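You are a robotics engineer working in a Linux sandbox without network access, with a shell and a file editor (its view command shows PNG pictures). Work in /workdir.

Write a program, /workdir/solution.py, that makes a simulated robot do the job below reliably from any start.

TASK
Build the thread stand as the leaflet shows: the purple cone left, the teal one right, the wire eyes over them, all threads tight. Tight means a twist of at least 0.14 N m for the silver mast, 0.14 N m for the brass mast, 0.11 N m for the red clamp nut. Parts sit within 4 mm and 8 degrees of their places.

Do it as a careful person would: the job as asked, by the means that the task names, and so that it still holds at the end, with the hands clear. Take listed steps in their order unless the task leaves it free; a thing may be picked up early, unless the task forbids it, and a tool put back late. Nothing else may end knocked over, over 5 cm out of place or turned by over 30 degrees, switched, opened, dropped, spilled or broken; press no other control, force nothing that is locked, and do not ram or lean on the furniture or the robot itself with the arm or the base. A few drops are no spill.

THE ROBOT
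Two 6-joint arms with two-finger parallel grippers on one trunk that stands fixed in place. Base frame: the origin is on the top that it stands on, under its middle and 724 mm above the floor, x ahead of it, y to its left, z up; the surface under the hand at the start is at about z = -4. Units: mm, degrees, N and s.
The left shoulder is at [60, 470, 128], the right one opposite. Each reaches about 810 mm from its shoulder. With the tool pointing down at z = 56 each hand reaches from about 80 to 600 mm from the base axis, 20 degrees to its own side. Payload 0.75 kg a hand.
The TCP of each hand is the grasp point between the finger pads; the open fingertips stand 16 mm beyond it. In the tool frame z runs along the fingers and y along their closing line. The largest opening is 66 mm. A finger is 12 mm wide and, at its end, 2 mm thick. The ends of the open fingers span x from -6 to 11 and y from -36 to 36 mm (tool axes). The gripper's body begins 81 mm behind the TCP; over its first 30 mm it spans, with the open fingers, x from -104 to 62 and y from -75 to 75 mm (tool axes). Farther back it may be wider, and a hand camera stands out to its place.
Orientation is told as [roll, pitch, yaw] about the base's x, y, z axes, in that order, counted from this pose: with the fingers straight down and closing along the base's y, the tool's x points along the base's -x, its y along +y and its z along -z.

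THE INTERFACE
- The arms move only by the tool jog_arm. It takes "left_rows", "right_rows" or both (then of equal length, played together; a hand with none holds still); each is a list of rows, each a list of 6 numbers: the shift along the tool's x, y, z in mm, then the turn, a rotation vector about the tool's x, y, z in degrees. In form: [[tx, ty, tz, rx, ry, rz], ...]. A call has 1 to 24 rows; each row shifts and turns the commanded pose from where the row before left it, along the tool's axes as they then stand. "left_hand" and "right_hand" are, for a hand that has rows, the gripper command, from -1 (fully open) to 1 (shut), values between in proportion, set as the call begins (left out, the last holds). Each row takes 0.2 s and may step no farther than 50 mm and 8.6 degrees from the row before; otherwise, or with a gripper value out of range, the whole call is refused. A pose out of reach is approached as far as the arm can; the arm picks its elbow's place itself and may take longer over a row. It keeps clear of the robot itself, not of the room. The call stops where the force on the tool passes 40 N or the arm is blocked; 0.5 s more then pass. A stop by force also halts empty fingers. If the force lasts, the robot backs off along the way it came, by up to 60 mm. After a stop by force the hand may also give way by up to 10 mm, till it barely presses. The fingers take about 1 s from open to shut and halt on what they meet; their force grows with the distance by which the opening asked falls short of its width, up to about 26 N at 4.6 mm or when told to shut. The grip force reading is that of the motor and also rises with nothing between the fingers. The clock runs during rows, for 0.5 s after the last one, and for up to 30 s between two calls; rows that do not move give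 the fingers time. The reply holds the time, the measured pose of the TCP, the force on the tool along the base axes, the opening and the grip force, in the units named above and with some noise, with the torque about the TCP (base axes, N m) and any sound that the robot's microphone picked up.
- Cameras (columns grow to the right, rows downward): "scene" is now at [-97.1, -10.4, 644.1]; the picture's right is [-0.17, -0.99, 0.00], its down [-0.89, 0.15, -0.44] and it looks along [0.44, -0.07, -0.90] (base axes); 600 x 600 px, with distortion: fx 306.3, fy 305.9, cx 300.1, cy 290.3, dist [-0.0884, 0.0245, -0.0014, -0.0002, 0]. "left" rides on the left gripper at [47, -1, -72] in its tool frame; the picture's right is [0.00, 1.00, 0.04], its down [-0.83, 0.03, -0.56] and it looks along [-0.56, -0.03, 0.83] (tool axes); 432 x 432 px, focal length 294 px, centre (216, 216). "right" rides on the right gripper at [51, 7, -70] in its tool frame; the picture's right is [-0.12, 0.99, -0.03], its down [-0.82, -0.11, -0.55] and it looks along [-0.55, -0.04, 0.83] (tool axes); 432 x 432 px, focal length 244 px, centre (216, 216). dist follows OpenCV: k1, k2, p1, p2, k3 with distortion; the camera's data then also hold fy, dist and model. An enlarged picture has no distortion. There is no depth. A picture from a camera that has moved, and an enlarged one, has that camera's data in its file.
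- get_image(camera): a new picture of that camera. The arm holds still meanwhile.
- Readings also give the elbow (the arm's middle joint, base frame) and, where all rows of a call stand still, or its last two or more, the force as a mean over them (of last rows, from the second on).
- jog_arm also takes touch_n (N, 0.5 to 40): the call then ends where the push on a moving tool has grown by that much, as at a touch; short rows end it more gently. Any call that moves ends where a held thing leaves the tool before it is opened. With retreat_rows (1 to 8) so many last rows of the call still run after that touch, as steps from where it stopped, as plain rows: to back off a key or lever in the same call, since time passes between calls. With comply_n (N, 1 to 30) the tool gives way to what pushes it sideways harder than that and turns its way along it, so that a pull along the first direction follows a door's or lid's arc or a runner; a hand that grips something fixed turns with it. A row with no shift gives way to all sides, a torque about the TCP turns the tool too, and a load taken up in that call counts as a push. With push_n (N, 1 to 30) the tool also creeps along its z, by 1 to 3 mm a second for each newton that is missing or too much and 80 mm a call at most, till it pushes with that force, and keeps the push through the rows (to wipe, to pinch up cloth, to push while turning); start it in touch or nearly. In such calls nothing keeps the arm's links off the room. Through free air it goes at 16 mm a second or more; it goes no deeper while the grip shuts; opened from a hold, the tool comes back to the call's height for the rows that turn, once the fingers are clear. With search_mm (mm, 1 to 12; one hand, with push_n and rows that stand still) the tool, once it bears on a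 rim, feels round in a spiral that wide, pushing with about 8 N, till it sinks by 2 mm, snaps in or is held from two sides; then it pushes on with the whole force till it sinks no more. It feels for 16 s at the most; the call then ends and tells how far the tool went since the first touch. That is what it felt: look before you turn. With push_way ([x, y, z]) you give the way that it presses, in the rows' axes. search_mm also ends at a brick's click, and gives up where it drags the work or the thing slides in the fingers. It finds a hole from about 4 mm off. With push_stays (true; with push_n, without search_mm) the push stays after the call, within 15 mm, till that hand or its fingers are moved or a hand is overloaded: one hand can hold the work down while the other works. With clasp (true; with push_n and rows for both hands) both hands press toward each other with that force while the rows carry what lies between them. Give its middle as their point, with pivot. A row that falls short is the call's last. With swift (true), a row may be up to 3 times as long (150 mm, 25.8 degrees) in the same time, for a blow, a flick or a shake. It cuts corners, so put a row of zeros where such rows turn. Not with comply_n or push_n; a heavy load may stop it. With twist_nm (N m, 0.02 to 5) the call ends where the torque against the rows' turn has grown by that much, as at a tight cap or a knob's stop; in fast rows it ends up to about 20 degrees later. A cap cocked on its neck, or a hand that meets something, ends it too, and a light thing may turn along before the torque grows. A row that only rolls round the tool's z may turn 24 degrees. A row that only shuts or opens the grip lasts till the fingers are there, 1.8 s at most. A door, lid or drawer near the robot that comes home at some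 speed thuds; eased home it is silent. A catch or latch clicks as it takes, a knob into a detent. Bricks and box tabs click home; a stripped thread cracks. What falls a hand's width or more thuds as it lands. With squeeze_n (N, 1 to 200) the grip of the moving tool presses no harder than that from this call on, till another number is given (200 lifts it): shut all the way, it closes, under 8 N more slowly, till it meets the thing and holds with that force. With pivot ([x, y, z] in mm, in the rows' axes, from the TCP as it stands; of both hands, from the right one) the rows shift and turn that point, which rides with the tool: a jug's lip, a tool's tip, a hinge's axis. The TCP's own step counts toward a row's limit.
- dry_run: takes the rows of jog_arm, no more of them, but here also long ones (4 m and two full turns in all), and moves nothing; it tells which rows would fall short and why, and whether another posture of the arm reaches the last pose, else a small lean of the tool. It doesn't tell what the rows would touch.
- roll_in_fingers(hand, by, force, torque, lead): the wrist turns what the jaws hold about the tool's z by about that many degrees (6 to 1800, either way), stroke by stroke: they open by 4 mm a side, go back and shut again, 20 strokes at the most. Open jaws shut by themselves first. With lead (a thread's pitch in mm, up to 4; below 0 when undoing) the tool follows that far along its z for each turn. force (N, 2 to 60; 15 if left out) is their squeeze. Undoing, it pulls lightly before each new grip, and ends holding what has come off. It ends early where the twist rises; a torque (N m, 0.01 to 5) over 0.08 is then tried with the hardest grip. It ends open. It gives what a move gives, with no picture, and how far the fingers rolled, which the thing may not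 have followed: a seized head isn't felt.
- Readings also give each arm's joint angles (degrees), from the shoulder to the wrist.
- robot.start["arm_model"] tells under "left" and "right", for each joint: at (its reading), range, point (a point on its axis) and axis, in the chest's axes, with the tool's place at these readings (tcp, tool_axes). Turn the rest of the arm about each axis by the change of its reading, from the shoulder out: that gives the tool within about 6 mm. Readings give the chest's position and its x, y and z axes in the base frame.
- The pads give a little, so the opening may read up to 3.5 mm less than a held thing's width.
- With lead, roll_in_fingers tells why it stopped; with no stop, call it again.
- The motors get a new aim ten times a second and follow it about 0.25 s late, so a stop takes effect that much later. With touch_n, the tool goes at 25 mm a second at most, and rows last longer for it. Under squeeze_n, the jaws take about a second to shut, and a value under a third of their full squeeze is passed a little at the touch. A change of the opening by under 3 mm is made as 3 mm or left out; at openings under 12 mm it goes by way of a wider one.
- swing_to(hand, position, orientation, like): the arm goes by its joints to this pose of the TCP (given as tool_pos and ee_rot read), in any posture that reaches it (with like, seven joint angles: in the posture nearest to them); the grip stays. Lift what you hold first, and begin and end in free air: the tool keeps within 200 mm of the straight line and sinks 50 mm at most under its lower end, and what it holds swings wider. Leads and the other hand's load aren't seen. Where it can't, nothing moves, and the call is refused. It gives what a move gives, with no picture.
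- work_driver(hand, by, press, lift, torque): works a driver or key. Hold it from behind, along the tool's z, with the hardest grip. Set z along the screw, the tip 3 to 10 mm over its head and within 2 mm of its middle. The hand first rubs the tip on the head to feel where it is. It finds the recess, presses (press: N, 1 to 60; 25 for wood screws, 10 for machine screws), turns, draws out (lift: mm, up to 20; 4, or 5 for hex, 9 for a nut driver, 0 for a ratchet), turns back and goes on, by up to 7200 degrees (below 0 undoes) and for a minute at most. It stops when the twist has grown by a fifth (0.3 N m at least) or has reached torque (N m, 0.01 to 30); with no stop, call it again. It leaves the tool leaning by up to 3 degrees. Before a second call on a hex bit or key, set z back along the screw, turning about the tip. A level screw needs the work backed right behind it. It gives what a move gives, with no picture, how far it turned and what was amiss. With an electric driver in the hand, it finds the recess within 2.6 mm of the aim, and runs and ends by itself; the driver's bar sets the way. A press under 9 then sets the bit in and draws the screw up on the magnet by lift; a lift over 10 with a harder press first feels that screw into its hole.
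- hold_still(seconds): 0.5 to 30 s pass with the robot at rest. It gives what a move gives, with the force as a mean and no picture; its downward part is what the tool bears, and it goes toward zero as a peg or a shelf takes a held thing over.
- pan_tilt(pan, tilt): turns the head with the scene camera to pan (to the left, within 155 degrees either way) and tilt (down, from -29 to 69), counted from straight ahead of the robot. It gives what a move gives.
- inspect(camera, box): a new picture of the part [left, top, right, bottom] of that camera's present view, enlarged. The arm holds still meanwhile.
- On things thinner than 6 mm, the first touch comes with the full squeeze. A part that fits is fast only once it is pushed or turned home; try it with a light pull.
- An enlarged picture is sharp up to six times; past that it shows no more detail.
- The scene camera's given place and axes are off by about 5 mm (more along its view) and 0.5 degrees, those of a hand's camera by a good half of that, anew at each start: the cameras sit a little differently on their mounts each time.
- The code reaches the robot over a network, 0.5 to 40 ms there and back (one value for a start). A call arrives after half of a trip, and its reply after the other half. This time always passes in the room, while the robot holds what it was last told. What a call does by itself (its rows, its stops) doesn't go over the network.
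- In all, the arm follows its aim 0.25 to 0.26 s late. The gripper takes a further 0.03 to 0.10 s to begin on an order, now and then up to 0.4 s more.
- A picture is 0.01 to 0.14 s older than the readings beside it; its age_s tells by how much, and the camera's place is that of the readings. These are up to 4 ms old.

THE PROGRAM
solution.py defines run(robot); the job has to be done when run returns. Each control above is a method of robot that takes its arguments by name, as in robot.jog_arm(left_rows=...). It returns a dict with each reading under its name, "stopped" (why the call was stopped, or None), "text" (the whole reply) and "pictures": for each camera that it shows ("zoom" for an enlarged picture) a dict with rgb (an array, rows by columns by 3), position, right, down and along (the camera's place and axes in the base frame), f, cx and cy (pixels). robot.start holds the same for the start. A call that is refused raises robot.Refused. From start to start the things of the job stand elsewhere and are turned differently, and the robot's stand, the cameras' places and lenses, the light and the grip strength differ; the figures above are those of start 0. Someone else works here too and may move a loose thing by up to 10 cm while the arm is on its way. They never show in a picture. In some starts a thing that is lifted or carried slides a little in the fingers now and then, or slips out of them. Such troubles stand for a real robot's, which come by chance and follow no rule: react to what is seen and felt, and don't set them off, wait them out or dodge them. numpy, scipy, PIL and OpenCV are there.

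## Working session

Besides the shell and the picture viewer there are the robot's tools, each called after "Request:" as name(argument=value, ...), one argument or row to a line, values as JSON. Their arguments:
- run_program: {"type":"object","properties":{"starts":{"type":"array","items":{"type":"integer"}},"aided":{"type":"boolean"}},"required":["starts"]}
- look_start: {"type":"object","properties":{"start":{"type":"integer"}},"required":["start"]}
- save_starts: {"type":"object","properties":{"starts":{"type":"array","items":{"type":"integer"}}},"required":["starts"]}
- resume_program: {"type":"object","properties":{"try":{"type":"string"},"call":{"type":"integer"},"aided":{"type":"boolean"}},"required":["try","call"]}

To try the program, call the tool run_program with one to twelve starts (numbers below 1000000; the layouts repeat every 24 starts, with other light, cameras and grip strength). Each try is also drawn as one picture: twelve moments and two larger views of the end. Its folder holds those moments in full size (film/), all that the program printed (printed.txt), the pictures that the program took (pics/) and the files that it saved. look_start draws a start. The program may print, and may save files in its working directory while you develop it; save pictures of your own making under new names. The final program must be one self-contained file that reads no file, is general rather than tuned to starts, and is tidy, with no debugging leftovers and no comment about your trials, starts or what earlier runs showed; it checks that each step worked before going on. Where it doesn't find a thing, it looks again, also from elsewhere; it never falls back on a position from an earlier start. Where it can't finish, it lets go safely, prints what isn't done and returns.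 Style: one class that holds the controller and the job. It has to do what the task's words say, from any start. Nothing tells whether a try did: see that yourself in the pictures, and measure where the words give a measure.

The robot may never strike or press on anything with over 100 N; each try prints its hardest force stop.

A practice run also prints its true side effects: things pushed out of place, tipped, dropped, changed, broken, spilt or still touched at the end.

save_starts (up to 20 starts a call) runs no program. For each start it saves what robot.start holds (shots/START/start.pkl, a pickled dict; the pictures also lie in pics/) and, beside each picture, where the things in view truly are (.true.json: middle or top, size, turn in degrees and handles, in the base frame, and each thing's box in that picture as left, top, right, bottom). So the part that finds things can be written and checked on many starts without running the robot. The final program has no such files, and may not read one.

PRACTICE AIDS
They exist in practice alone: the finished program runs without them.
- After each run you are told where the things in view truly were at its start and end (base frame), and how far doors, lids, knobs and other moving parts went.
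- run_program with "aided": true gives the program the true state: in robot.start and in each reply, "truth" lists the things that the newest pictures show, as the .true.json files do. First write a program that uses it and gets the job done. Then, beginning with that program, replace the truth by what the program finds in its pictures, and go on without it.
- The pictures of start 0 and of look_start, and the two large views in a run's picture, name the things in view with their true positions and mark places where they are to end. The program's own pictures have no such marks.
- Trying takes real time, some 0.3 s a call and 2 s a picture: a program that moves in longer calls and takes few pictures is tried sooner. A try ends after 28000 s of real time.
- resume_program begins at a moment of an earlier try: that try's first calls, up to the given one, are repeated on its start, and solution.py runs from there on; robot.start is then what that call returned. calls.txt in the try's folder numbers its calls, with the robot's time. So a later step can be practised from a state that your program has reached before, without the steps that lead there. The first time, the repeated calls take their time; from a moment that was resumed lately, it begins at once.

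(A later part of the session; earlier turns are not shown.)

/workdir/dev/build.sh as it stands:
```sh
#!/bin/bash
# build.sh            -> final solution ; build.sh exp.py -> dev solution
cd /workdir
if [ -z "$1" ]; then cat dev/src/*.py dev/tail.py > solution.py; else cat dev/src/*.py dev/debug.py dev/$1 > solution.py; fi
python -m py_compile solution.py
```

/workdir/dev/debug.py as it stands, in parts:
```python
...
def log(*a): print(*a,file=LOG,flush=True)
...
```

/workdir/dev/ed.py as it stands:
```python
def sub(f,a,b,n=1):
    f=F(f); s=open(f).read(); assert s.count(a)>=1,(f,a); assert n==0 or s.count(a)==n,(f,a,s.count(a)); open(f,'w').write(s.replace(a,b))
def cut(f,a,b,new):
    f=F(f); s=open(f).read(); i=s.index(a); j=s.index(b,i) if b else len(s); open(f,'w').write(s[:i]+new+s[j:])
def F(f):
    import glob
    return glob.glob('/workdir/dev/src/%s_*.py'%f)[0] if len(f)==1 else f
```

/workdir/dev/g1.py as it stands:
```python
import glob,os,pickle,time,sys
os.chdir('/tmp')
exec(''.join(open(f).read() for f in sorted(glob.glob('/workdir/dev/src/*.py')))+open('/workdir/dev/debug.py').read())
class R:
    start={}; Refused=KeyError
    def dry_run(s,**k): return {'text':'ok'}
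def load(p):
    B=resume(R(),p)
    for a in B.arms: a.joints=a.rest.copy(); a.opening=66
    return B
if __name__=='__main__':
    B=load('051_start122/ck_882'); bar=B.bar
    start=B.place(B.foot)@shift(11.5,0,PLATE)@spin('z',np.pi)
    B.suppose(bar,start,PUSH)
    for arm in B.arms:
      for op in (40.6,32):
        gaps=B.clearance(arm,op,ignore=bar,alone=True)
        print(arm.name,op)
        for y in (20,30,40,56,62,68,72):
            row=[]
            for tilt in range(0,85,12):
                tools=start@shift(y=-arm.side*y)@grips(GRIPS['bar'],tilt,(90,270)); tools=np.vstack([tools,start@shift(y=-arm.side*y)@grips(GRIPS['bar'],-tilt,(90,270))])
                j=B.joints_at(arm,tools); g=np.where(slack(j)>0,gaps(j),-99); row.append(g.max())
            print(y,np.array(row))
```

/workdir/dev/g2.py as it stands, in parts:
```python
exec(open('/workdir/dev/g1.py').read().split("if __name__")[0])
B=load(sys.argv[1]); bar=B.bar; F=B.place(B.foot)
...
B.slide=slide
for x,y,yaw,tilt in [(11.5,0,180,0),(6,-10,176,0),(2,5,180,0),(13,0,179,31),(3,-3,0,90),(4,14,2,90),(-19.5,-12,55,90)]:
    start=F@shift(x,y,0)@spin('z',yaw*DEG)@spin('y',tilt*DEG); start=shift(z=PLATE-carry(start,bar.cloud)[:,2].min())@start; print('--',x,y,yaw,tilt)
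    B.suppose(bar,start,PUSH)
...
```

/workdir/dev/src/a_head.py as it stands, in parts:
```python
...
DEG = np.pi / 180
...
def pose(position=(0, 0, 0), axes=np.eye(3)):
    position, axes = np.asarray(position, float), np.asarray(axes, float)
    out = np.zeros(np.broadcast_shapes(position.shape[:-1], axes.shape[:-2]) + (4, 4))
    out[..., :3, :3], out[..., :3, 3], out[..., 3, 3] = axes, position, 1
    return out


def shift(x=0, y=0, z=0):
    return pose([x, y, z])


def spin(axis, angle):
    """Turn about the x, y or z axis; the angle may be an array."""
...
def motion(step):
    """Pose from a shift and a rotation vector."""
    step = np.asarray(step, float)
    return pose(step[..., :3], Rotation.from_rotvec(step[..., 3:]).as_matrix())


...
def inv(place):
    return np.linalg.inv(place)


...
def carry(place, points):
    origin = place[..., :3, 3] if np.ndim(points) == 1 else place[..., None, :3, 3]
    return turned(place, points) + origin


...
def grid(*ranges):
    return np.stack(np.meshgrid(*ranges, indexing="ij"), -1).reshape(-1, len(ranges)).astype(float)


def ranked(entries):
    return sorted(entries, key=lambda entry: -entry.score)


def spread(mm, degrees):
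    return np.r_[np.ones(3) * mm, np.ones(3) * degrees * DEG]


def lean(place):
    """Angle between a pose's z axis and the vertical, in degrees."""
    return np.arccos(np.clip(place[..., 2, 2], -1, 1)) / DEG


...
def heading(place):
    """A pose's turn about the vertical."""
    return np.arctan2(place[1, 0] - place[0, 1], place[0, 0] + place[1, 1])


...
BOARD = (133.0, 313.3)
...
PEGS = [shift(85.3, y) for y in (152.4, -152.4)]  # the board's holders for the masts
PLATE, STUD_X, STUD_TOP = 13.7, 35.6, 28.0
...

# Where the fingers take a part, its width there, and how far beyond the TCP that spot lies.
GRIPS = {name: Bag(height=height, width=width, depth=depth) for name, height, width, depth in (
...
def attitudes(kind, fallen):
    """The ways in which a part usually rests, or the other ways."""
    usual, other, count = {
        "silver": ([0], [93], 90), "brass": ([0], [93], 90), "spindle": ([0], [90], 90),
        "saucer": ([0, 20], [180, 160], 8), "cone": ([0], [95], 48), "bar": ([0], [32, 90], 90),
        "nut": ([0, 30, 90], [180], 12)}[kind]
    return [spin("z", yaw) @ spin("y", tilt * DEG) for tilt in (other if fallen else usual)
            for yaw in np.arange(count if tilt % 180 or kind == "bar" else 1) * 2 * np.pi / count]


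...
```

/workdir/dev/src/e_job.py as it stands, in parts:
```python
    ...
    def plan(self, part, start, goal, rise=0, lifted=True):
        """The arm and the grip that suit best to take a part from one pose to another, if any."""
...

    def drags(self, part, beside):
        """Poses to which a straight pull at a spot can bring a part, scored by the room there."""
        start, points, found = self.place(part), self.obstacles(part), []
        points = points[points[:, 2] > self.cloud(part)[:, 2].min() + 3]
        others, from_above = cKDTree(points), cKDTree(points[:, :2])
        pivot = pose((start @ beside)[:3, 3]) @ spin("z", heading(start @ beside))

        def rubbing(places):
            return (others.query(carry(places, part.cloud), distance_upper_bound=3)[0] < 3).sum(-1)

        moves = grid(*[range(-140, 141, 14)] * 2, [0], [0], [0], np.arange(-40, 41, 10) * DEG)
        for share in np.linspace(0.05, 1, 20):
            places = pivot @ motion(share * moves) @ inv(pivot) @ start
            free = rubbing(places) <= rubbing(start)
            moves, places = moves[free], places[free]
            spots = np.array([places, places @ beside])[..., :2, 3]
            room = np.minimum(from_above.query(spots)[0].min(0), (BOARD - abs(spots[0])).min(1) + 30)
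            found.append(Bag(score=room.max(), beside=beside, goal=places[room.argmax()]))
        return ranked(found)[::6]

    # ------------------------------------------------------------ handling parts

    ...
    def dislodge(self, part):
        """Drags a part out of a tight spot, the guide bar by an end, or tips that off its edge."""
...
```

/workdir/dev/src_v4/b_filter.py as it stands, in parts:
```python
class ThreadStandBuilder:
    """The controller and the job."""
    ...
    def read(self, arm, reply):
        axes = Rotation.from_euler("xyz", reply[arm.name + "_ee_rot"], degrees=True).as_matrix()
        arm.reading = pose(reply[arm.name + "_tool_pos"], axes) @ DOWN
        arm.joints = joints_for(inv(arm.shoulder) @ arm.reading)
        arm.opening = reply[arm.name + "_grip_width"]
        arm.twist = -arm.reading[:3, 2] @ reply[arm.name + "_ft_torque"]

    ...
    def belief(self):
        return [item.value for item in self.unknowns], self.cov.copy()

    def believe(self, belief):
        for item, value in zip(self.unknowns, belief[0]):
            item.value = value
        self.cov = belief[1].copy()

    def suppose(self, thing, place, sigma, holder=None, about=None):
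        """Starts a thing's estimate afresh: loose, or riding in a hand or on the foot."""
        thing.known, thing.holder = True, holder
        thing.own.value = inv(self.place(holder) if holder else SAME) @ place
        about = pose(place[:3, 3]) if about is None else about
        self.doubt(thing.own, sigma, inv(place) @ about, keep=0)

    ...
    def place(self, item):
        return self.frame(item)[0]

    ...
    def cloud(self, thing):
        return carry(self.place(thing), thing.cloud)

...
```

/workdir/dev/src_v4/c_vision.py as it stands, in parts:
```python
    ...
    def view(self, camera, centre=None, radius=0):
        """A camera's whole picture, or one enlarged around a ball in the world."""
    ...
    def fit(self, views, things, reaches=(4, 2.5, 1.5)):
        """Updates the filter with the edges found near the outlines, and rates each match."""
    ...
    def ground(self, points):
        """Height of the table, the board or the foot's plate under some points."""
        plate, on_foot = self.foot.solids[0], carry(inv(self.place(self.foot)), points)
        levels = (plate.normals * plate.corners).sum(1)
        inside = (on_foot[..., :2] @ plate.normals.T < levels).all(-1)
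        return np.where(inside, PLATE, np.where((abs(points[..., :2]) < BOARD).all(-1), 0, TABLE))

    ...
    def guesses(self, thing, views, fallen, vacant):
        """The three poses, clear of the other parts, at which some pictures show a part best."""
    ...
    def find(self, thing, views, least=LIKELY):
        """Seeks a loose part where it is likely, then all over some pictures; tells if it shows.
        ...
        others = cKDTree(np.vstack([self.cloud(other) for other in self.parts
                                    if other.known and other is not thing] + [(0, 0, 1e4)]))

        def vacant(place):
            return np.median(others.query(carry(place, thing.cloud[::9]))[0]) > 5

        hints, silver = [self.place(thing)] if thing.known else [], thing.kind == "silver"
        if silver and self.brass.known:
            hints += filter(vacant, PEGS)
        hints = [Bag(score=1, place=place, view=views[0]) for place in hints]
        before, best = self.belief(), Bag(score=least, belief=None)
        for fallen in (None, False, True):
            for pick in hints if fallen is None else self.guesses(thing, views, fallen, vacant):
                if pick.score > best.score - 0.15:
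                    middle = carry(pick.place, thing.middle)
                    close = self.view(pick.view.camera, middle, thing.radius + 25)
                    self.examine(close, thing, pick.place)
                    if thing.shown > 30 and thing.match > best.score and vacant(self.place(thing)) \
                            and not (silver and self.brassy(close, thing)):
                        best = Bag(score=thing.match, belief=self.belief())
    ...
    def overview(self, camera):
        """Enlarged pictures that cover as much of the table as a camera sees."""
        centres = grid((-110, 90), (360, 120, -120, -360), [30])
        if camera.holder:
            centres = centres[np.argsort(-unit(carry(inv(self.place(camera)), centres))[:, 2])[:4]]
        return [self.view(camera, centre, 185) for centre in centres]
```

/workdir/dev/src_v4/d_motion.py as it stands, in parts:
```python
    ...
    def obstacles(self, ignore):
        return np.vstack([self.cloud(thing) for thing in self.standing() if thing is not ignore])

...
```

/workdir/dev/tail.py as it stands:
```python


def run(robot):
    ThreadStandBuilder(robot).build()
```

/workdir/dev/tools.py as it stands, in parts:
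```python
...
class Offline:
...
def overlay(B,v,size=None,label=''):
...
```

Request:
resume_program(
  try="051_start122",
  call=882,
  aided=true,
)

```text
start 122: the program ran to its end; ended at 1367 s after 327 calls; force stops 0; side effects: ts bar is still touched; picture: runs/060_start122/film.png
truly, at the start (base frame, mm): thread guide bar middle [141.0, -95.0, 15.0], turned 102.0 degrees; wooden spindle middle [75.0, 82.0, 71.0], turned 73.0 degrees; cone saucer middle [187.0, 259.0, 15.0], turned -147.0 degrees; purple serger cone middle [195.0, 72.0, 62.0], turned 121.0 degrees; wooden spindle middle [185.0, -268.0, 71.0], turned 128.0 degrees; cone saucer middle [202.0, -330.0, 16.0], turned 50.0 degrees; teal serger cone middle [377.0, -313.0, 62.0], turned -160.0 degrees; silver mast middle [294.0, 89.0, 70.0], turned 43.0 degrees; brass mast middle [344.0, -186.0, 71.0], turned 105.0 degrees; red clamp nut middle [313.0, -358.0, 18.0], turned 90.0 degrees; thread stand foot middle [274.0, -61.0, 27.0], turned -76.0 degrees; thread stand parts board middle [228.0, -73.0, 13.0], turned -76.0 degrees; leaflet middle [555.0, -347.0, 130.0], turned -75.0 degrees; iron heat dial middle [712.0, 54.0, 231.0], turned to 0.0 degrees (shut 0.0, open 270.0); iron middle [709.0, 67.0, 228.0], turned -76.0 degrees; orange t-shirt middle [411.0, -714.0, 23.0], its own corners (two of the hem, then the upper outer ends) [[430.0, -717.0, -2.0], [383.0, -669.0, -2.0], [353.0, -639.0, 2.0], [493.0, -768.0, -2.0]], the middle of its top edge [383.0, -603.0, -1.0], 24% lying open
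truly, at the end (base frame, mm): thread guide bar middle [278.0, -63.0, 277.0], turned 105.0 degrees; wooden spindle middle [233.0, -11.0, 87.0], turned 73.0 degrees; cone saucer middle [232.0, -11.0, 52.0], turned 149.0 degrees; purple serger cone middle [233.0, -12.0, 101.0], turned 100.0 degrees; cone saucer middle [260.0, -127.0, 52.0], turned 70.0 degrees; teal serger cone middle [260.0, -127.0, 101.0], turned -61.0 degrees; silver mast middle [310.0, -53.0, 85.0], turned -54.0 degrees; brass mast middle [310.0, -53.0, 194.0], turned 23.0 degrees; red clamp nut middle [313.0, -357.0, 18.0], turned 90.0 degrees; thread stand foot middle [274.0, -62.0, 27.0], turned -76.0 degrees; thread stand parts board middle [228.0, -73.0, 13.0], turned -76.0 degrees; iron heat dial middle [712.0, 54.0, 231.0], turned to 0.0 degrees (shut 0.0, open 270.0); leaflet middle [555.0, -347.0, 130.0], turned -75.0 degrees; iron middle [709.0, 67.0, 228.0], turned -76.0 degrees
truly, parts that move: iron heat dial turns from 0 (shut) to 270 (open) degrees: 0 at the start, 0 to 0 on the way, 0 at the end
Mishap: the guide bar has left the fingers.
Mishap: the guide bar is not where it was.
Mishap: the guide bar has left the fingers.
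```

```bash
cd /workdir; grep -vE "look|settle" runs/060_start122/log.txt | cut -c1-210
```

```text
== guide bar #882 t=914 cpu=0
+ plan guide bar right tilt 12 cost 9.0
    guide bar at [-196.9    6.9 -176.1] tilt [-0.3 -0.5] yaw 177.0 in hand [-1.4  0.1 18.3] [12.   0.5] F [-0.9  0.6 -3.1]
!  #918 DROP guide bar [-33.   -3.1  41.2]
   TRUE [('thread gu', [340.0, -78.0, 31.0], -34.0, 180), ('red clamp', [313.0, -357.0, 18.0], 90.0, 0), ('thread st', [274.0, -62.0, 27.0], -76.0, 0)]
!! #926 the guide bar has left the fingers ['mount', 'glide', 'follow']
== guide bar #931 t=969 cpu=6
!  #947 find guide bar scene True 91% [104. -31.  19.] lean 0 
+ plan guide bar right tilt 24 cost 15.4
+ plan guide bar right tilt 24 cost 16.2
+ plan guide bar left tilt 36 cost 13.1
    guide bar at [   0.9  -48.7 -162.9] tilt [-0.2  0.1] yaw -138.5 in hand [-2.8  0.1 18. ] [23.3 -0.1] F [ 0.4 -0.6 -3.4]

+ #991 STAND guide bar at [ -80.4  246.3 -212.8] tilt [-0.3  0.2] yaw 134.3 foot [45.3 -1.3 -0.5] 87%
== guide bar #991 t=1042 cpu=28
+ plan guide bar left tilt 36 cost 13.1
!  #1005 weak guide bar 2%
!  #1006 find guide bar left False 7% [ 15. 223.   5.] lean 0 was [ 15. 223.   5.]
!! #1006 the guide bar is not where it was ['mount', 'grasp', 'reach_in']
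== guide bar #1011 t=1087 cpu=48
!  #1026 find guide bar scene True 93% [ 34. 178.   6.] lean 0 
+ plan guide bar left tilt 36 cost 43.2
    guide bar at [ -62.8  197.7 -178.3] tilt [-0.5  0.7] yaw 136.4 in hand [ 4.5 -0.2 18.9] [-33.7   0.3] F [ 0.4 -0.7 -3.7]
!  #1050 DROP guide bar [-26.4   5.3  39.5]
!  #1051 jog_arm: heard: thud
   TRUE [('thread gu', [283.0, -66.0, 65.0], 102.0, 90), ('red clamp', [313.0, -357.0, 18.0], 90.0, 0), ('thread st', [274.0, -62.0, 27.0], -76.0, 0)]
!! #1058 the guide bar has left the fingers ['mount', 'glide', 'follow']
== guide bar #1063 t=1149 cpu=64
!  #1083 find guide bar scene False 35% [  1. -28.  14.] lean 144 
!  #1090 find guide bar left True 85% [52. -9. 53.] lean 90 
+ plan guide bar right tilt 36 cost 28.3
+ #1116 FOOT [45.2 -0.8 -0.6]
   TRUE [('thread gu', [347.0, -207.0, 58.0], 112.0, 84), ('red clamp', [313.0, -357.0, 18.0], 90.0, 0), ('thread st', [274.0, -62.0, 27.0], -76.0, 0)]
!  #1117 slide [ 6. 72.  6.] [  39.4 -148.5   25.2  122.4    9.6 -122.7] True [  36.5 -149.1   25.2  123.4    7.7 -123.7]
== guide bar #1117 t=1256 cpu=131
!  #1132 find guide bar scene True 80% [  79. -152.   47.] lean 84 was [  74. -151.   53.]
+ plan guide bar right tilt 36 cost 12.4
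+ #1167 FOOT [45.3 -0.7 -0.5]
   TRUE [('thread gu', [316.0, -210.0, 45.0], 110.0, 146), ('red clamp', [313.0, -357.0, 18.0], 90.0, 0), ('thread st', [274.0, -62.0, 27.0], -76.0, 0)]
!  #1168 slide [6.  0.  5.3] [  37.9 -147.9   29.7 -159.7  -16.9   77.5] True [  36.9 -150.4   29.7 -159.3  -14.2   77.1]
== guide bar #1168 t=1303 cpu=135
!  #1185 find guide bar scene True 59% [  35. -144.   19.] lean 2 was [  59. -156.   47.]
+ plan guide bar right tilt 12 cost 4.9
    guide bar at [ -17.7 -143.4 -167.9] tilt [ 0.7 -6.8] yaw 5.5 in hand [ 0.9 -0.2 20.9] [-11.    0.3] F [-0.3  0.1 -3.5]
!  ALL RECOVERED
```

```bash
cd /workdir; ls runs/060_start122/*.jpg | tail -22 | xargs -n1 basename | tr '\n' ' '; python - <<'E'
import glob
from PIL import Image
import numpy as np
d='/workdir/runs/060_start122/'
fs=[f for f in sorted(glob.glob(d+'look_*.jpg')) if 1095<int(f[-8:-4])<1200]
W=Image.new('RGB',(1500,1500)); x=y=0
for f in [fs[0],d+'find_1132.jpg']+[f for f in fs if f[-8:-4] in('1167',)]+[d+'find_1185.jpg',fs[-1]]:
    im=Image.open(f)
    if x+im.width>1500: x=0;y+=500
    W.paste(im,(x,y)); x+=im.width
W.resize((1300,1300)).save('/tmp/strip.png')
E
```

```text
find_1132.jpg find_1185.jpg look_0894.jpg look_0912.jpg look_0931.jpg look_0955.jpg look_0966.jpg look_0988.jpg look_0991.jpg look_1005.jpg look_1011.jpg look_1033.jpg look_1045.jpg look_1063.jpg look_1097.jpg look_1113.jpg look_1116.jpg look_1139.jpg look_1164.jpg look_1167.jpg look_1191.jpg look_1205.jpg 
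```

View /tmp/strip.png

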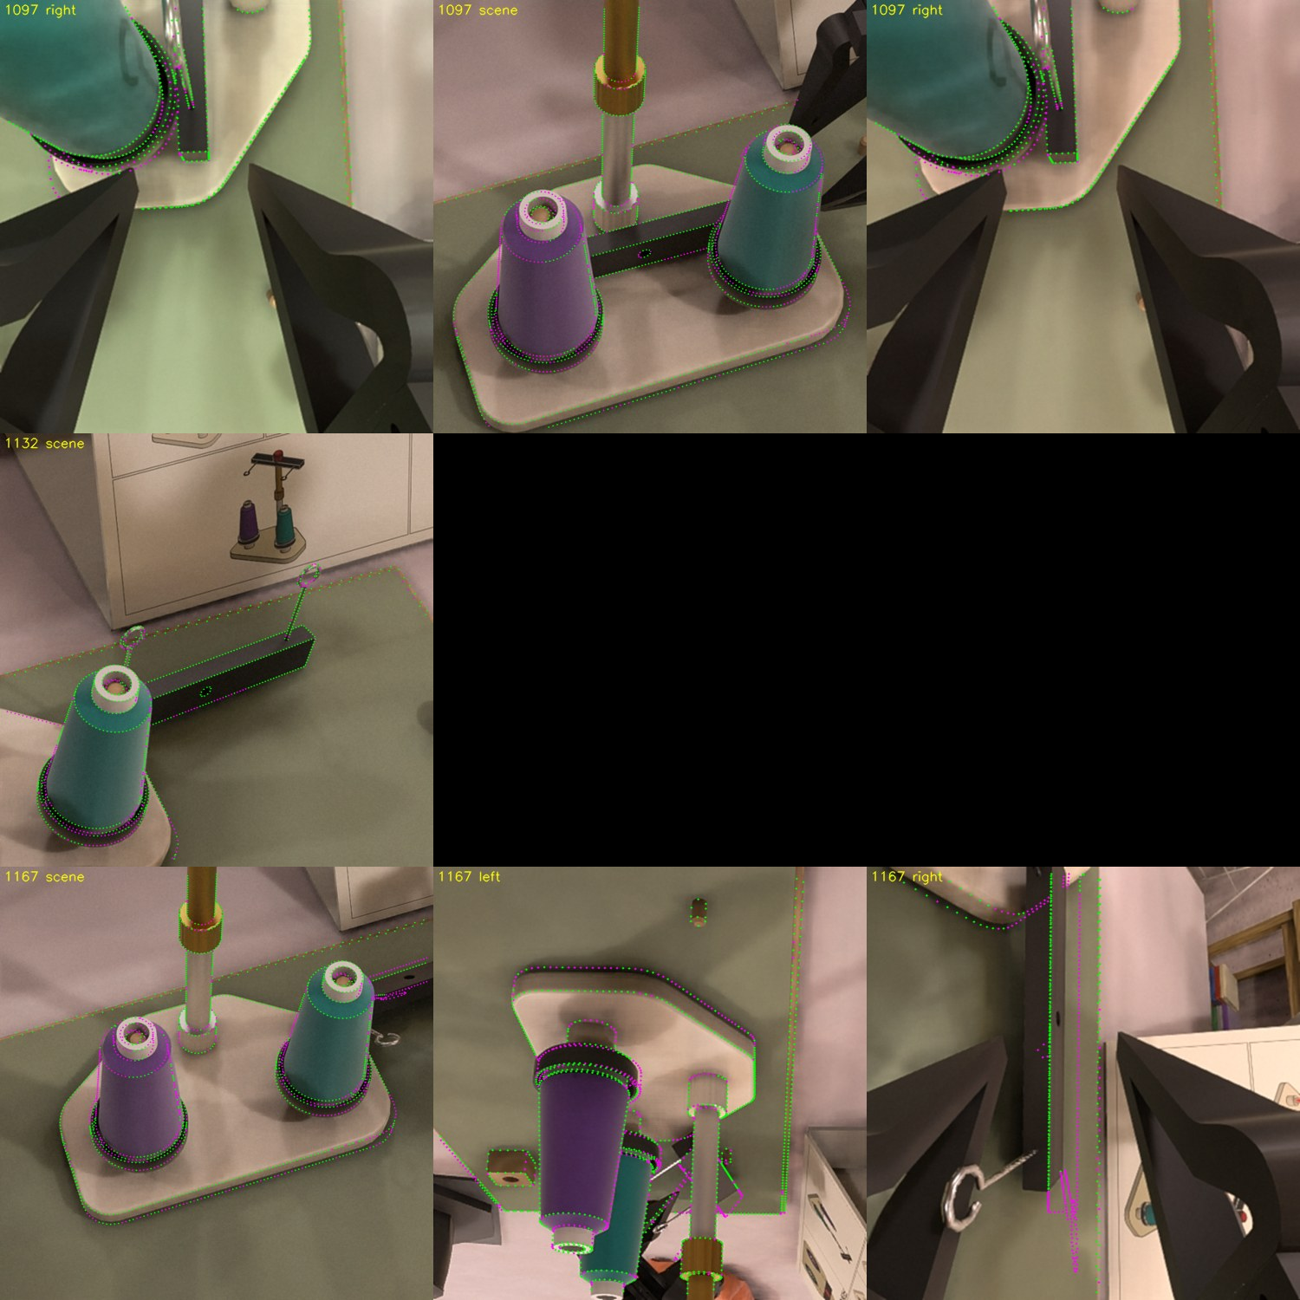

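```bash
cd /workdir; echo "[('bar',(-27,2,0)),('nut',(-20,0,0)),('nut',(-35,-25,0)),('nut',(-6,0,0))]" > dev/drops.txt; dev/build.sh x16.py
```

```text
(no output)
```

Request:
resume_program(
  try="051_start122",
  call=882,
  aided=true,
)

```text
start 122: the program ran to its end; ended at 1427 s after 194 calls; force stops 0; side effects: none; picture: runs/061_start122/film.png
truly, at the start (base frame, mm): thread guide bar middle [141.0, -95.0, 15.0], turned 102.0 degrees; wooden spindle middle [75.0, 82.0, 71.0], turned 73.0 degrees; cone saucer middle [187.0, 259.0, 15.0], turned -147.0 degrees; purple serger cone middle [195.0, 72.0, 62.0], turned 121.0 degrees; wooden spindle middle [185.0, -268.0, 71.0], turned 128.0 degrees; cone saucer middle [202.0, -330.0, 16.0], turned 50.0 degrees; teal serger cone middle [377.0, -313.0, 62.0], turned -160.0 degrees; silver mast middle [294.0, 89.0, 70.0], turned 43.0 degrees; brass mast middle [344.0, -186.0, 71.0], turned 105.0 degrees; red clamp nut middle [313.0, -358.0, 18.0], turned 90.0 degrees; thread stand foot middle [274.0, -61.0, 27.0], turned -76.0 degrees; thread stand parts board middle [228.0, -73.0, 13.0], turned -76.0 degrees; leaflet middle [555.0, -347.0, 130.0], turned -75.0 degrees; iron heat dial middle [712.0, 54.0, 231.0], turned to 0.0 degrees (shut 0.0, open 270.0); iron middle [709.0, 67.0, 228.0], turned -76.0 degrees; orange t-shirt middle [411.0, -714.0, 23.0], its own corners (two of the hem, then the upper outer ends) [[430.0, -717.0, -2.0], [383.0, -669.0, -2.0], [353.0, -639.0, 2.0], [493.0, -768.0, -2.0]], the middle of its top edge [383.0, -603.0, -1.0], 24% lying open
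truly, at the end (base frame, mm): thread guide bar middle [312.0, -54.0, 36.0], turned -77.0 degrees; cone saucer middle [233.0, -11.0, 52.0], turned 166.0 degrees; purple serger cone middle [232.0, -12.0, 101.0], turned 117.0 degrees; cone saucer middle [261.0, -127.0, 52.0], turned 49.0 degrees; teal serger cone middle [261.0, -127.0, 101.0], turned -85.0 degrees; silver mast middle [310.0, -54.0, 85.0], turned -54.0 degrees; brass mast middle [310.0, -54.0, 194.0], turned 23.0 degrees; red clamp nut middle [313.0, -357.0, 18.0], turned 90.0 degrees; thread stand parts board middle [229.0, -73.0, 13.0], turned -76.0 degrees; thread stand foot middle [274.0, -62.0, 27.0], turned -76.0 degrees; leaflet middle [555.0, -347.0, 130.0], turned -75.0 degrees; orange t-shirt middle [411.0, -714.0, 23.0], its own corners (two of the hem, then the upper outer ends) [[430.0, -717.0, -2.0], [383.0, -669.0, -2.0], [353.0, -639.0, 2.0], [493.0, -768.0, -2.0]], the middle of its top edge [383.0, -603.0, -1.0], 24% lying open
truly, parts that move: iron heat dial turns from 0 (shut) to 270 (open) degrees: 0 at the start, 0 to 0 on the way, 0 at the end
Mishap: the guide bar has left the fingers.
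Mishap: the guide bar is not where it was.
Mishap: the guide bar is not where it was.
```

```bash
cd /workdir; grep -vE "look|settle" runs/061_start122/log.txt | cut -c1-210
```

```text
== guide bar #882 t=914 cpu=0
+ plan guide bar right tilt 12 cost 9.0
    guide bar at [-196.6    5.5 -176.9] tilt [-0.2  0.1] yaw 176.6 in hand [-2.5  0.2 18.8] [12.5 -0.4] F [-1.1  0.3 -3.7]
!  #920 DROP guide bar [-28.4   2.   38.5]
   TRUE [('thread gu', [312.0, -54.0, 36.0], -77.0, 149), ('red clamp', [313.0, -357.0, 18.0], 90.0, 0), ('thread st', [274.0, -62.0, 27.0], -76.0, 0)]
!! #928 the guide bar has left the fingers ['mount', 'glide', 'follow']
== guide bar #933 t=969 cpu=6
!  #951 find guide bar scene True 65% [ 64. -12.  55.] lean 87 
+ plan guide bar right tilt 24 cost 15.2
!  #957 weak guide bar 30%
!  #959 find guide bar right False 33% [ 68. -12.  49.] lean 87 was [ 68. -12.  49.]
!! #959 the guide bar is not where it was ['mount', 'restage', 'dislodge', '<genexpr>', 'slide', 'reach_in']
== guide bar #964 t=1072 cpu=91
!  #983 find guide bar scene False 33% [ 68. -12.  49.] lean 87 
!  #988 find guide bar left False 49% [ 68. -12.  49.] lean 87 
!  #992 find guide bar right False 0% [ 68. -12.  49.] lean 87 
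!  #1008 find guide bar left False 57% [ 68. -12.  49.] lean 87 
!  #1021 find guide bar left False 0% [ 68. -12.  49.] lean 87 
!  #1035 find guide bar left False 0% [ 68. -12.  49.] lean 87 
!  #1049 find guide bar left False 0% [ 68. -12.  49.] lean 87 
!  #1067 find guide bar left True 65% [ -25. -219.   42.] lean 85 
+ plan guide bar right tilt 0 cost 14.0
!  #1074 weak guide bar 4%
!  #1075 find guide bar right False 6% [ -26. -200.   44.] lean 86 was [ -26. -200.   44.]
!! #1075 the guide bar is not where it was ['mount', 'restage', 'dislodge', 'slide', 'reach_in']
!  GIVE UP
   TRUE [('thread gu', [312.0, -54.0, 36.0], -77.0, 149), ('red clamp', [313.0, -357.0, 18.0], 90.0, 0), ('thread st', [274.0, -62.0, 27.0], -76.0, 0)]
```

```bash
cd /workdir; ls runs/061_start122/pics | grep png | tr '\n' ' '; ls runs/061_start122/; cat runs/061_start122/pics/$(ls runs/061_start122/pics | grep zoom.json | head -1); python - <<'E'
import glob
from PIL import Image
d='/workdir/runs/061_start122/'
W=Image.new('RGB',(1500,1000)); x=y=0
for f in ['look_0957.jpg','find_0951.jpg','find_1067.jpg']:
    im=Image.open(d+f)
    if x+im.width>1500: x=0;y+=500
    W.paste(im,(x,y)); x+=im.width
W.save('/tmp/strip.png')
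E
```

```text
1000_zoom.png 1001_zoom.png 1002_zoom.png 1003_zoom.png 1004_zoom.png 1005_zoom.png 1006_zoom.png 1011_right.png 1012_zoom.png 1013_zoom.png 1014_zoom.png 1015_zoom.png 1019_zoom.png 1020_zoom.png 1021_zoom.png 1024_zoom.png 1025_zoom.png 1026_zoom.png 1027_zoom.png 1028_zoom.png 1029_zoom.png 1030_zoom.png 1031_zoom.png 1032_zoom.png 1033_zoom.png 1034_zoom.png 1035_zoom.png 1036_zoom.png 1037_zoom.png 1038_zoom.png 1039_zoom.png 1040_zoom.png 1041_zoom.png 1042_zoom.png 1043_zoom.png 1044_zoom.png 1045_zoom.png 1047_zoom.png 1048_zoom.png 1049_zoom.png 1050_zoom.png 1052_zoom.png 1053_zoom.png 1054_zoom.png 1055_zoom.png 1056_zoom.png 1057_zoom.png 1058_zoom.png 1059_zoom.png 1060_zoom.png 1061_zoom.png 1062_zoom.png 1063_zoom.png 1064_zoom.png 1066_zoom.png 1067_zoom.png 1069_zoom.png 1070_zoom.png 1071_zoom.png 1072_zoom.png 1073_zoom.png 1074_zoom.png 1075_zoom.png 1076_zoom.png 1077_zoom.png 1078_zoom.png 1079_zoom.png 1080_zoom.png 1082_zoom.png 1083_zoom.png 1084_zoom.png 1085_zoom.png 1086_zoom.png 1087_zoom.png 1088_zoom.png 1089_zoom.png 1090_zoom.png 1091_zoom.png 1092_zoom.png 1093_zoom.png 1094_zoom.png 1098_zoom.png 1099_zoom.png 1100_zoom.png 1101_zoom.png 1102_zoom.png 1103_zoom.png 1104_zoom.png 1105_zoom.png 1106_zoom.png 1107_zoom.png 1108_zoom.png 1109_zoom.png 1112_zoom.png 1113_zoom.png 1114_zoom.png 1115_zoom.png 1116_zoom.png 1117_zoom.png 1118_zoom.png 1119_zoom.png 1120_zoom.png 1121_zoom.png 1122_zoom.png 1123_zoom.png 1124_zoom.png 1125_zoom.png 1126_zoom.png 1127_zoom.png 1128_zoom.png 1133_right.png 1134_zoom.png 1135_zoom.png 1136_zoom.png 1137_scene.png 936_zoom.png 939_zoom.png 940_zoom.png 941_zoom.png 946_right.png 947_zoom.png 948_zoom.png 967_zoom.png 968_zoom.png 969_zoom.png 978_scene.png 979_zoom.png 980_zoom.png 981_zoom.png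 986_zoom.png 987_zoom.png 988_zoom.png 992_zoom.png 993_zoom.png 994_zoom.png 995_zoom.png 996_zoom.png 997_zoom.png 998_zoom.png 999_zoom.png calls.txt
ck_882.pkl
ck_933.pkl
ck_964.pkl
drop_923.png
film
film.png
find_0951.jpg
find_1067.jpg
log.txt
look_0894.jpg
look_0915.jpg
look_0933.jpg
look_0957.jpg
look_0964.jpg
look_1074.jpg
pics
printed.txt
solution.py
{"position": [-90.5, -6.1, 649.7], "right": [-0.0875, -0.9962, 0.0], "down": [-0.8531, 0.075, -0.5163], "along": [0.5144, -0.0452, -0.8564], "f": 1098.3, "cx": 476.6, "cy": 304.9, "age_s": 0.096}
```

View /tmp/strip.png

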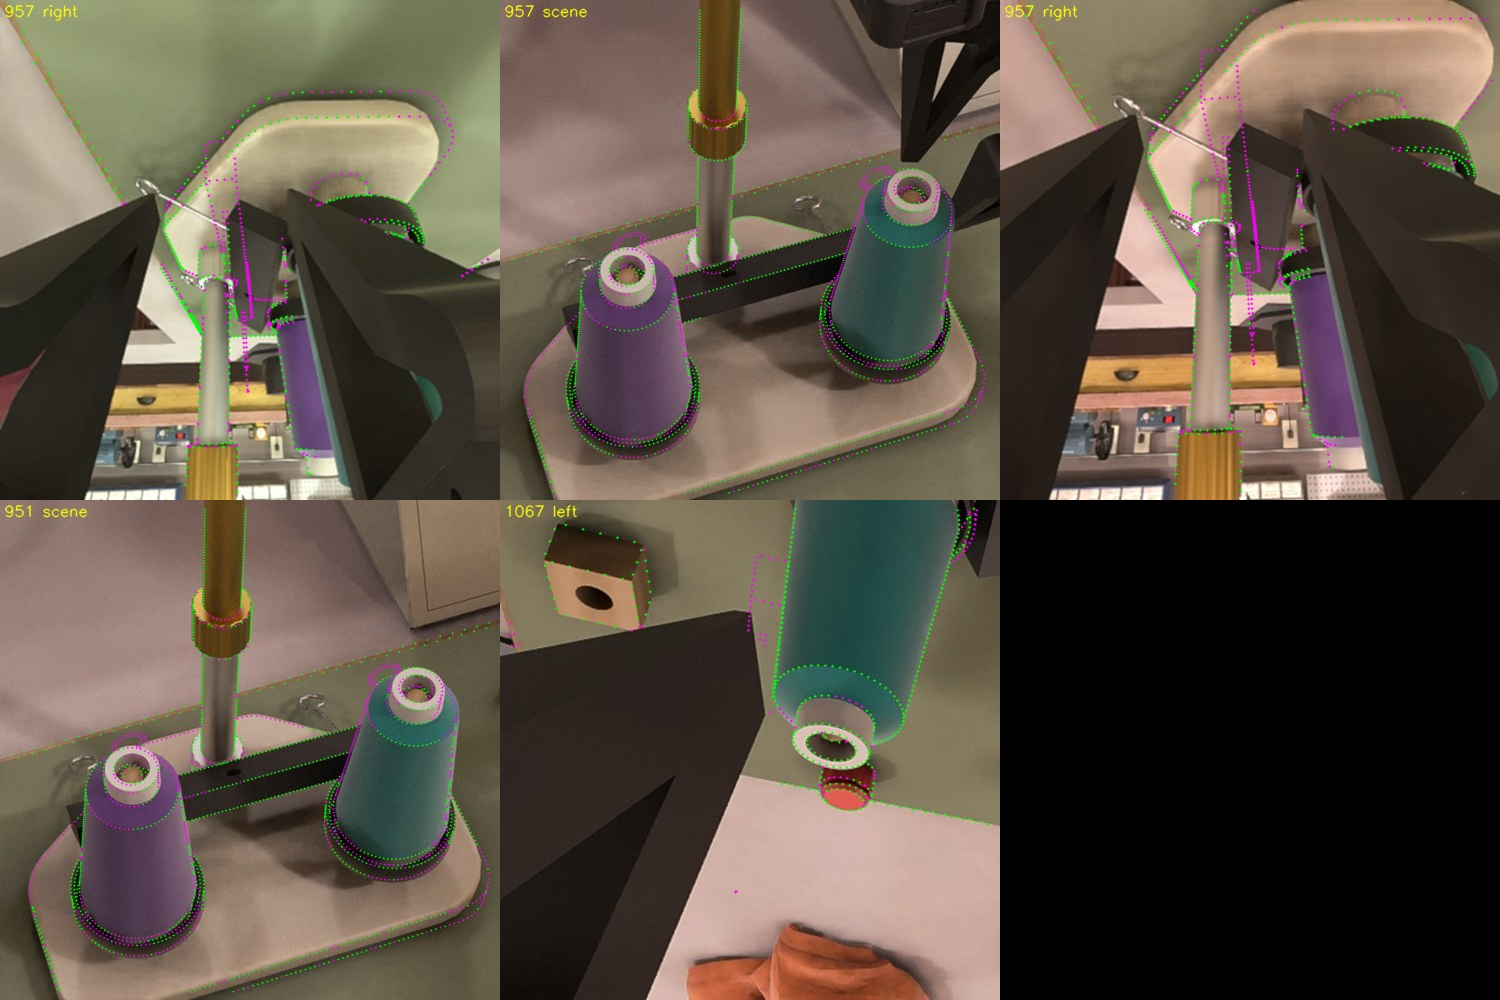

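```bash
cd /workdir; python - <<'E'
exec(open('dev/ed.py').read())
sub('a','[32, 90], 90)','[-31, 90], 90)')
sub('e','points[:, 2] > self.cloud(part)[:, 2].min() + 3]','points[:, 2] > self.ground(start[:3, 3]) + 3]')
E
cat > dev/g3.py <<'E'
exec(open('/workdir/dev/g1.py').read().split("if __name__")[0])
import json
def pic(run,n):
    f=glob.glob('/workdir/runs/%s/pics/%d_*.png'%(run,n))
    return f and dict(json.load(open(f[0][:-3]+'json')),rgb=np.array(Image.open(f[0]).convert('RGB')))
run='061_start122'; B=load(run+'/ck_933'); bar=B.bar
O=Offline.__new__(Offline); O.n=0; O.pics={'scene':[pic(run,978)]+[p for n in range(992,1007) if (p:=pic(run,n))]}; O.dry_run=R().dry_run; B.robot.r=O
t=time.time(); print(B.find(bar,B.overview(B.head)),bar.match,time.time()-t); print(open('/tmp/log.txt').read())
F=B.place(B.foot); print(inv(F)@B.place(bar),lean(B.place(bar)))
exec(open('/workdir/dev/g2.py').read().split('\n',2)[2].split('for x,y,yaw')[0])
print(B.plan(bar,B.place(bar),goal,rise))
B.dislodge(bar)
E
python dev/g3.py; ls -t /tmp/find_*.jpg | head -1
```

```text
True 0.5172382250053542 31.166661739349365
!  #946 find guide bar scene True 66% [ 64. -12.  55.] lean 87 

[[  0.1   0.    1.   14.8]
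 [ -0.    1.   -0.  -11.4]
 [ -1.   -0.    0.1  27. ]
 [  0.    0.    0.    1. ]] 86.63977864745357
None
  slide -72.0 (array([  30., -158.,   27.]), 19, 87) right 36 -10 36s
/tmp/find_0946.jpg
```

```bash
cd /workdir; cat > dev/g4.py <<'E'
exec(open('/workdir/dev/g3.py').read().split('t=time.time()')[0])
F=B.place(B.foot); vs=B.overview(B.head); B._v=vs
def show(T): T=inv(F)@T; return T[:3,3].round(),round(np.degrees(np.arctan2(-T[0,1],T[1,1]))),round(np.degrees(np.arctan2(-T[2,0],T[2,2])))
ex=ThreadStandBuilder.examine
def examine(v,t,g): ex(B,v,t,g); print(show(g),'->',show(B.place(t)),'%d%%'%(100*t.match),t.shown)
B.examine=examine
B.guesses(bar,vs,True,lambda p:True)
print()
b=B.belief()
for y in (0,4,8):
  for z in (31,34.7):
    g=F@shift(11,y,z)@spin('z',np.pi)@spin('y',-31*DEG); c=B.view(B.head,carry(g,bar.middle),bar.radius+25); examine(c,bar,g); B.believe(b)
    B.suppose(bar,g,spread(3,5)); B.fit([c],[bar],(5,3,2)); B.fit([c],[bar]); print('   ',show(B.place(bar)),bar.match)
    if y==0: Image.fromarray(overlay(B,c,900)).save('/tmp/strip.png')
    B.believe(b)
E
python dev/g4.py
```

```text
(array([-33., 499.,   0.]), -36, 90) -> (array([-31., 500.,   1.]), -33, 84) 32% 146
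(array([-26., 509.,   0.]), -36, 90) -> (array([-25., 506.,   0.]), -32, 82) 32% 101
(array([-199., -344.,    0.]), 168, 90) -> (array([-199., -344.,    6.]), 169, 94) 24% 203
(array([17., -6., 25.]), 0, 90) -> (array([ 15., -10.,  27.]), 0, 87) 63% 129
(array([-211., -342.,    0.]), -12, 90) -> (array([-210., -342.,    5.]), -11, 84) 29% 186
(array([-149.,  451.,   18.]), 76, -31) -> (array([-149.,  453.,   17.]), 76, -30) 26% 187
(array([ -70., -554.,   18.]), 168, -31) -> (array([ -73., -551.,   20.]), 168, -31) 32% 115
(array([-201.,  158.,    0.]), -96, 90) -> (array([-206.,  160.,   11.]), -94, 90) 28% 282
(array([-202., -364.,    0.]), 168, 90) -> (array([-202., -363.,    2.]), 167, 91) 24% 178
(array([-192., -330.,    0.]), -180, 90) -> (array([-192., -330.,    1.]), -178, 93) 11% 256
(array([28., -1., 25.]), -180, 90) -> (array([26., -2., 28.]), 178, 93) 55% 171
(array([-16., 527.,   0.]), -40, 90) -> (array([-16., 526.,   1.]), -37, 83) 28% 137
(array([-213., -362.,    0.]), -12, 90) -> (array([-214., -361.,    1.]), -13, 90) 25% 167
(array([-214., -354.,   18.]), -12, -31) -> (array([-212., -356.,   10.]), -14, -22) 46% 160
(array([-30., -17.,  43.]), 140, -31) -> (array([-30., -16.,  43.]), 141, -31) 27% 136
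(array([-20., 469.,   0.]), 128, 90) -> (array([-19., 468.,   1.]), 126, 89) 15% 214

(array([11.,  0., 31.]), 180, -31) -> (array([14., -1., 30.]), 179, -30) 76% 275
    (array([12., -1., 33.]), 179, -30) 0.7592690743377742
(array([11.,  0., 35.]), 180, -31) -> (array([14., -1., 29.]), 179, -30) 76% 273
    (array([11., -1., 35.]), 179, -30) 0.7908383463976015
(array([11.,  4., 31.]), 180, -31) -> (array([14., -1., 30.]), 179, -30) 75% 276
    (array([12., -1., 33.]), 179, -30) 0.7665435666838625
(array([11.,  4., 35.]), 180, -31) -> (array([14., -1., 29.]), 179, -30) 76% 273
    (array([11., -0., 35.]), 179, -30) 0.7883405378597472
(array([11.,  8., 31.]), 180, -31) -> (array([14.,  7., 29.]), 179, -30) 44% 328
    (array([13.,  7., 31.]), 179, -30) 0.4584517229832549
(array([11.,  8., 35.]), 180, -31) -> (array([15.,  6., 28.]), 179, -30) 44% 318
    (array([11.,  7., 34.]), 179, -30) 0.4644762077989575
```

View /tmp/strip.png

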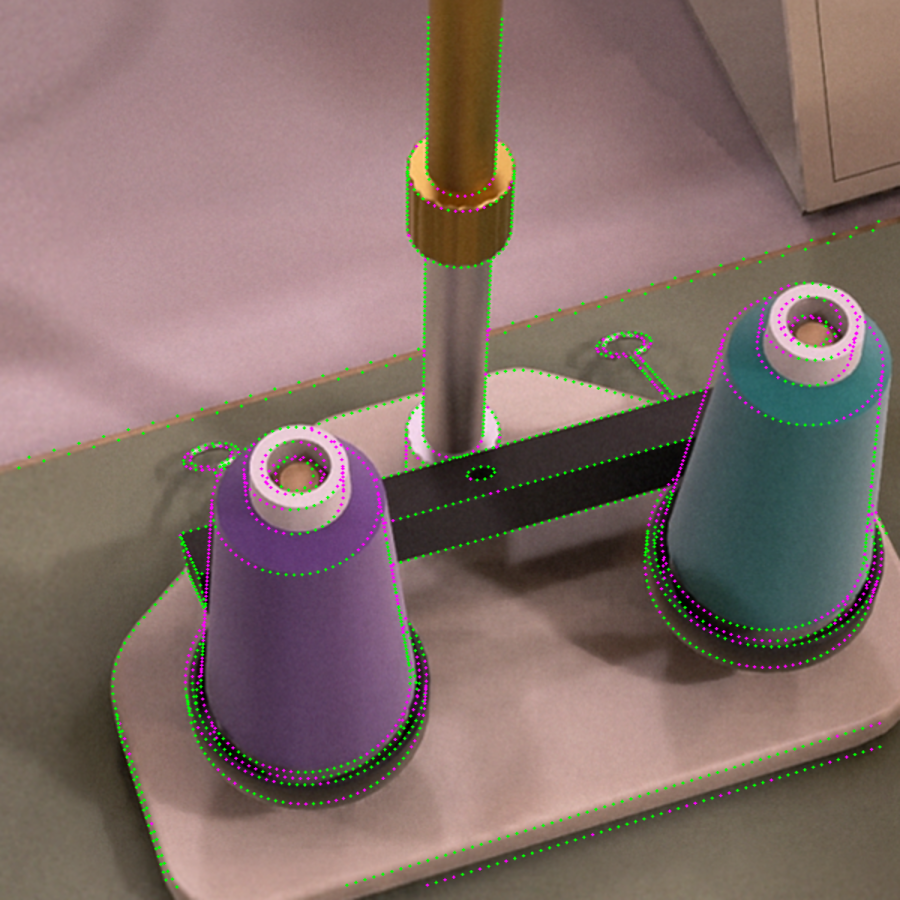

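```bash
cd /workdir; python - <<'E'
exec(open('dev/ed.py').read())
sub('a','[-31, 90], 90)','[90], 90)')
sub('a','''# Where the fingers take a part, its width''','''# The ways in which a fallen guide bar can lodge on the foot, half hidden behind the cones.
LODGINGS = [shift(x, y, z) @ spin("z", np.pi) @ spin("y", tilt * DEG) for y in range(-16, 17, 8)
            for x, z, tilt in ((11, PLATE, 0), (11, 35, -31), (15, 25, 90))]

# Where the fingers take a part, its width''')
sub('c','''            hints += filter(vacant, PEGS)
''','''            hints += filter(vacant, PEGS)
        if thing is self.bar and thing.tried:
            hints += list(self.place(self.foot) @ LODGINGS)
''')
E
python dev/g3.py
```

```text
True 0.31687378112414255 7.076267242431641
!  #956 find guide bar scene True 74% [85. -3. 21.] lean 30 

[[-0.9 -0.   0.5 13.8]
 [ 0.  -1.   0.  -1.3]
 [ 0.5  0.   0.9 29.5]
 [ 0.   0.   0.   1. ]] 30.052122799776715
None
  slide 72.0 (array([ 33., -97.,  29.]), -151, 30) right 36 -31 10s
```

```bash
cd /workdir; python - <<'E'
exec(open('dev/ed.py').read())
cut('e','    def drags(self','    # ------------------------------------------------------------ handling parts','''    def drags(self, part, beside):
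        """Poses to which a straight pull at a spot can bring a part, scored by the room there."""
        start, points, found = self.place(part), self.obstacles(part), []
        points = points[points[:, 2] > self.ground(start[:3, 3]) + 3]
        others, from_above = cKDTree(points), cKDTree(points[:, :2])
        pivot = pose((start @ beside)[:3, 3]) @ spin("z", heading(start @ beside))
        moves = grid(*[range(-140, 141, 14)] * 2, [0], [0], [0], np.arange(-40, 41, 10) * DEG)
        fewest = (others.query(self.cloud(part))[0] < 3).sum()
        for share in np.linspace(0.05, 1, 20):
            places = pivot @ motion(share * moves) @ inv(pivot) @ start
            rubs = (others.query(carry(places, part.cloud), distance_upper_bound=3)[0] < 3).sum(1)
            free = rubs <= fewest + 3
            moves, places, fewest = moves[free], places[free], np.minimum(rubs, fewest)[free]
            spots = np.array([places, places @ beside])[..., :2, 3]
            room = np.c_[from_above.query(spots)[0].T, BOARD - abs(spots[0]) + 30].min(1)
            found.append(Bag(score=room.max(), beside=beside, goal=places[room.argmax()]))
        return ranked(found)[::6]

''')
sub('dev/g2.py','(13,0,179,31)','(11,0,179,-31)')
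sub('dev/g2.py',"@start; print('--'","@start; start[2,3]=33 if tilt<0 else start[2,3]; print('--'")
E
export OPENBLAS_NUM_THREADS=1; python dev/g2.py 051_start122/ck_882 > /tmp/a.txt & python dev/g2.py 051_start134/ck_927 > /tmp/b.txt; wait; cat /tmp/a.txt; echo; cat /tmp/b.txt
```

```text
-- 11.5 0 180 0
  slide 72.0 (array([ 19., -32.,  14.]), -166, 0) right 60 -50 5s
  slide 72.0 (array([ 47., -54.,  14.]), -128, 0) right 0 -29 5s
  slide 72.0 (array([  42., -229.,   -0.]), -98, 0) right 12 -11 6s
  direct right 11.999999999999972 -7.402185387062271
-- 6 -10 176 0
  slide 72.0 (array([  7., -19.,  14.]), -175, 0) right 48 -29 5s
  slide 72.0 (array([ 33., -52.,  14.]), -149, 0) right 24 -13 4s
  restage [ -4.4 244.4   0.    0.    0.  135. ]
-- 2 5 180 0
  slide -72.0 (array([25., 49., 14.]), 159, 0) left 60 -49 4s
  restage [ 34.4 244.4   0.    0.    0.   45. ]
-- 11 0 179 -31
  restage [ 34.4 244.4   0.    0.    0.   45. ]
-- 3 -3 0 90
  slide -72.0 (array([  35., -149.,   25.]), 20, 90) right 36 -38 4s
  slide 0.0 (array([  35., -149.,   21.]), 20, 45) right 36 -11 1s
  direct right 11.999999999999972 -7.9407713297120335
-- 4 14 2 90
  slide 72.0 (array([ 31., 161.,  25.]), -18, 90) left 36 -23 3s
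  slide 0.0 (array([ 31., 161.,  21.]), -18, 45) right 12 -8 1s
  direct right 11.999999999999972 -7.974668026952186
-- -19.5 -12 55 90
  slide -72.0 (array([  54., -102.,   25.]), 27, 90) right 12 -29 8s
  slide 0.0 (array([  54., -102.,   21.]), 27, 45) right 24 -11 1s
  direct right 11.999999999999972 -7.924713842636255

-- 11.5 0 180 0
  slide -72.0 (array([19., 32., 14.]), 166, 0) left 60 -64 6s
  slide -72.0 (array([47., 54., 14.]), 128, 0) left 24 -6 6s
  slide -72.0 (array([  1., 242.,  -0.]), 98, 0) left 12 -10 7s
  direct left 36.0 -12.453911051804576
-- 6 -10 176 0
  slide 72.0 (array([  7., -19.,  14.]), -176, 0) right 48 -35 6s
  slide 72.0 (array([ 23., -35.,  14.]), -152, 0) right 24 -11 5s
  restage [  -4.4 -205.6    0.     0.     0.   135. ]
-- 2 5 180 0
  slide -72.0 (array([25., 49., 14.]), 159, 0) left 36 -55 5s
  restage [ 34.4 244.4   0.    0.    0.   45. ]
-- 11 0 179 -31
  restage [ 34.4 244.4   0.    0.    0.   45. ]
-- 3 -3 0 90
  slide -72.0 (array([  35., -149.,   25.]), 20, 90) right 36 -79 4s
  slide 0.0 (array([  35., -149.,   21.]), 20, 45) right 24 -12 1s
  direct right 11.999999999999972 -8.395043384759973
-- 4 14 2 90
  slide 72.0 (array([ 31., 161.,  25.]), -18, 90) left 36 -24 4s
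  slide 0.0 (array([ 31., 161.,  21.]), -18, 45) left 12 -8 1s
  direct right 11.999999999999972 -8.402568195095354
-- -19.5 -12 55 90
  slide 72.0 (array([-124.,    2.,   25.]), 79, 90) right 24 -20 7s
  slide 0.0 (array([-124.,    2.,   21.]), 79, 45) right 36 -12 1s
  direct right 11.999999999999972 -8.838959781015868
```

```bash
cd /workdir; echo "[('bar',(-27,2,0)),('nut',(-20,0,0)),('nut',(-35,-25,0)),('nut',(-6,0,0))]" > dev/drops.txt; dev/build.sh x16.py
```

```text
(no output)
```

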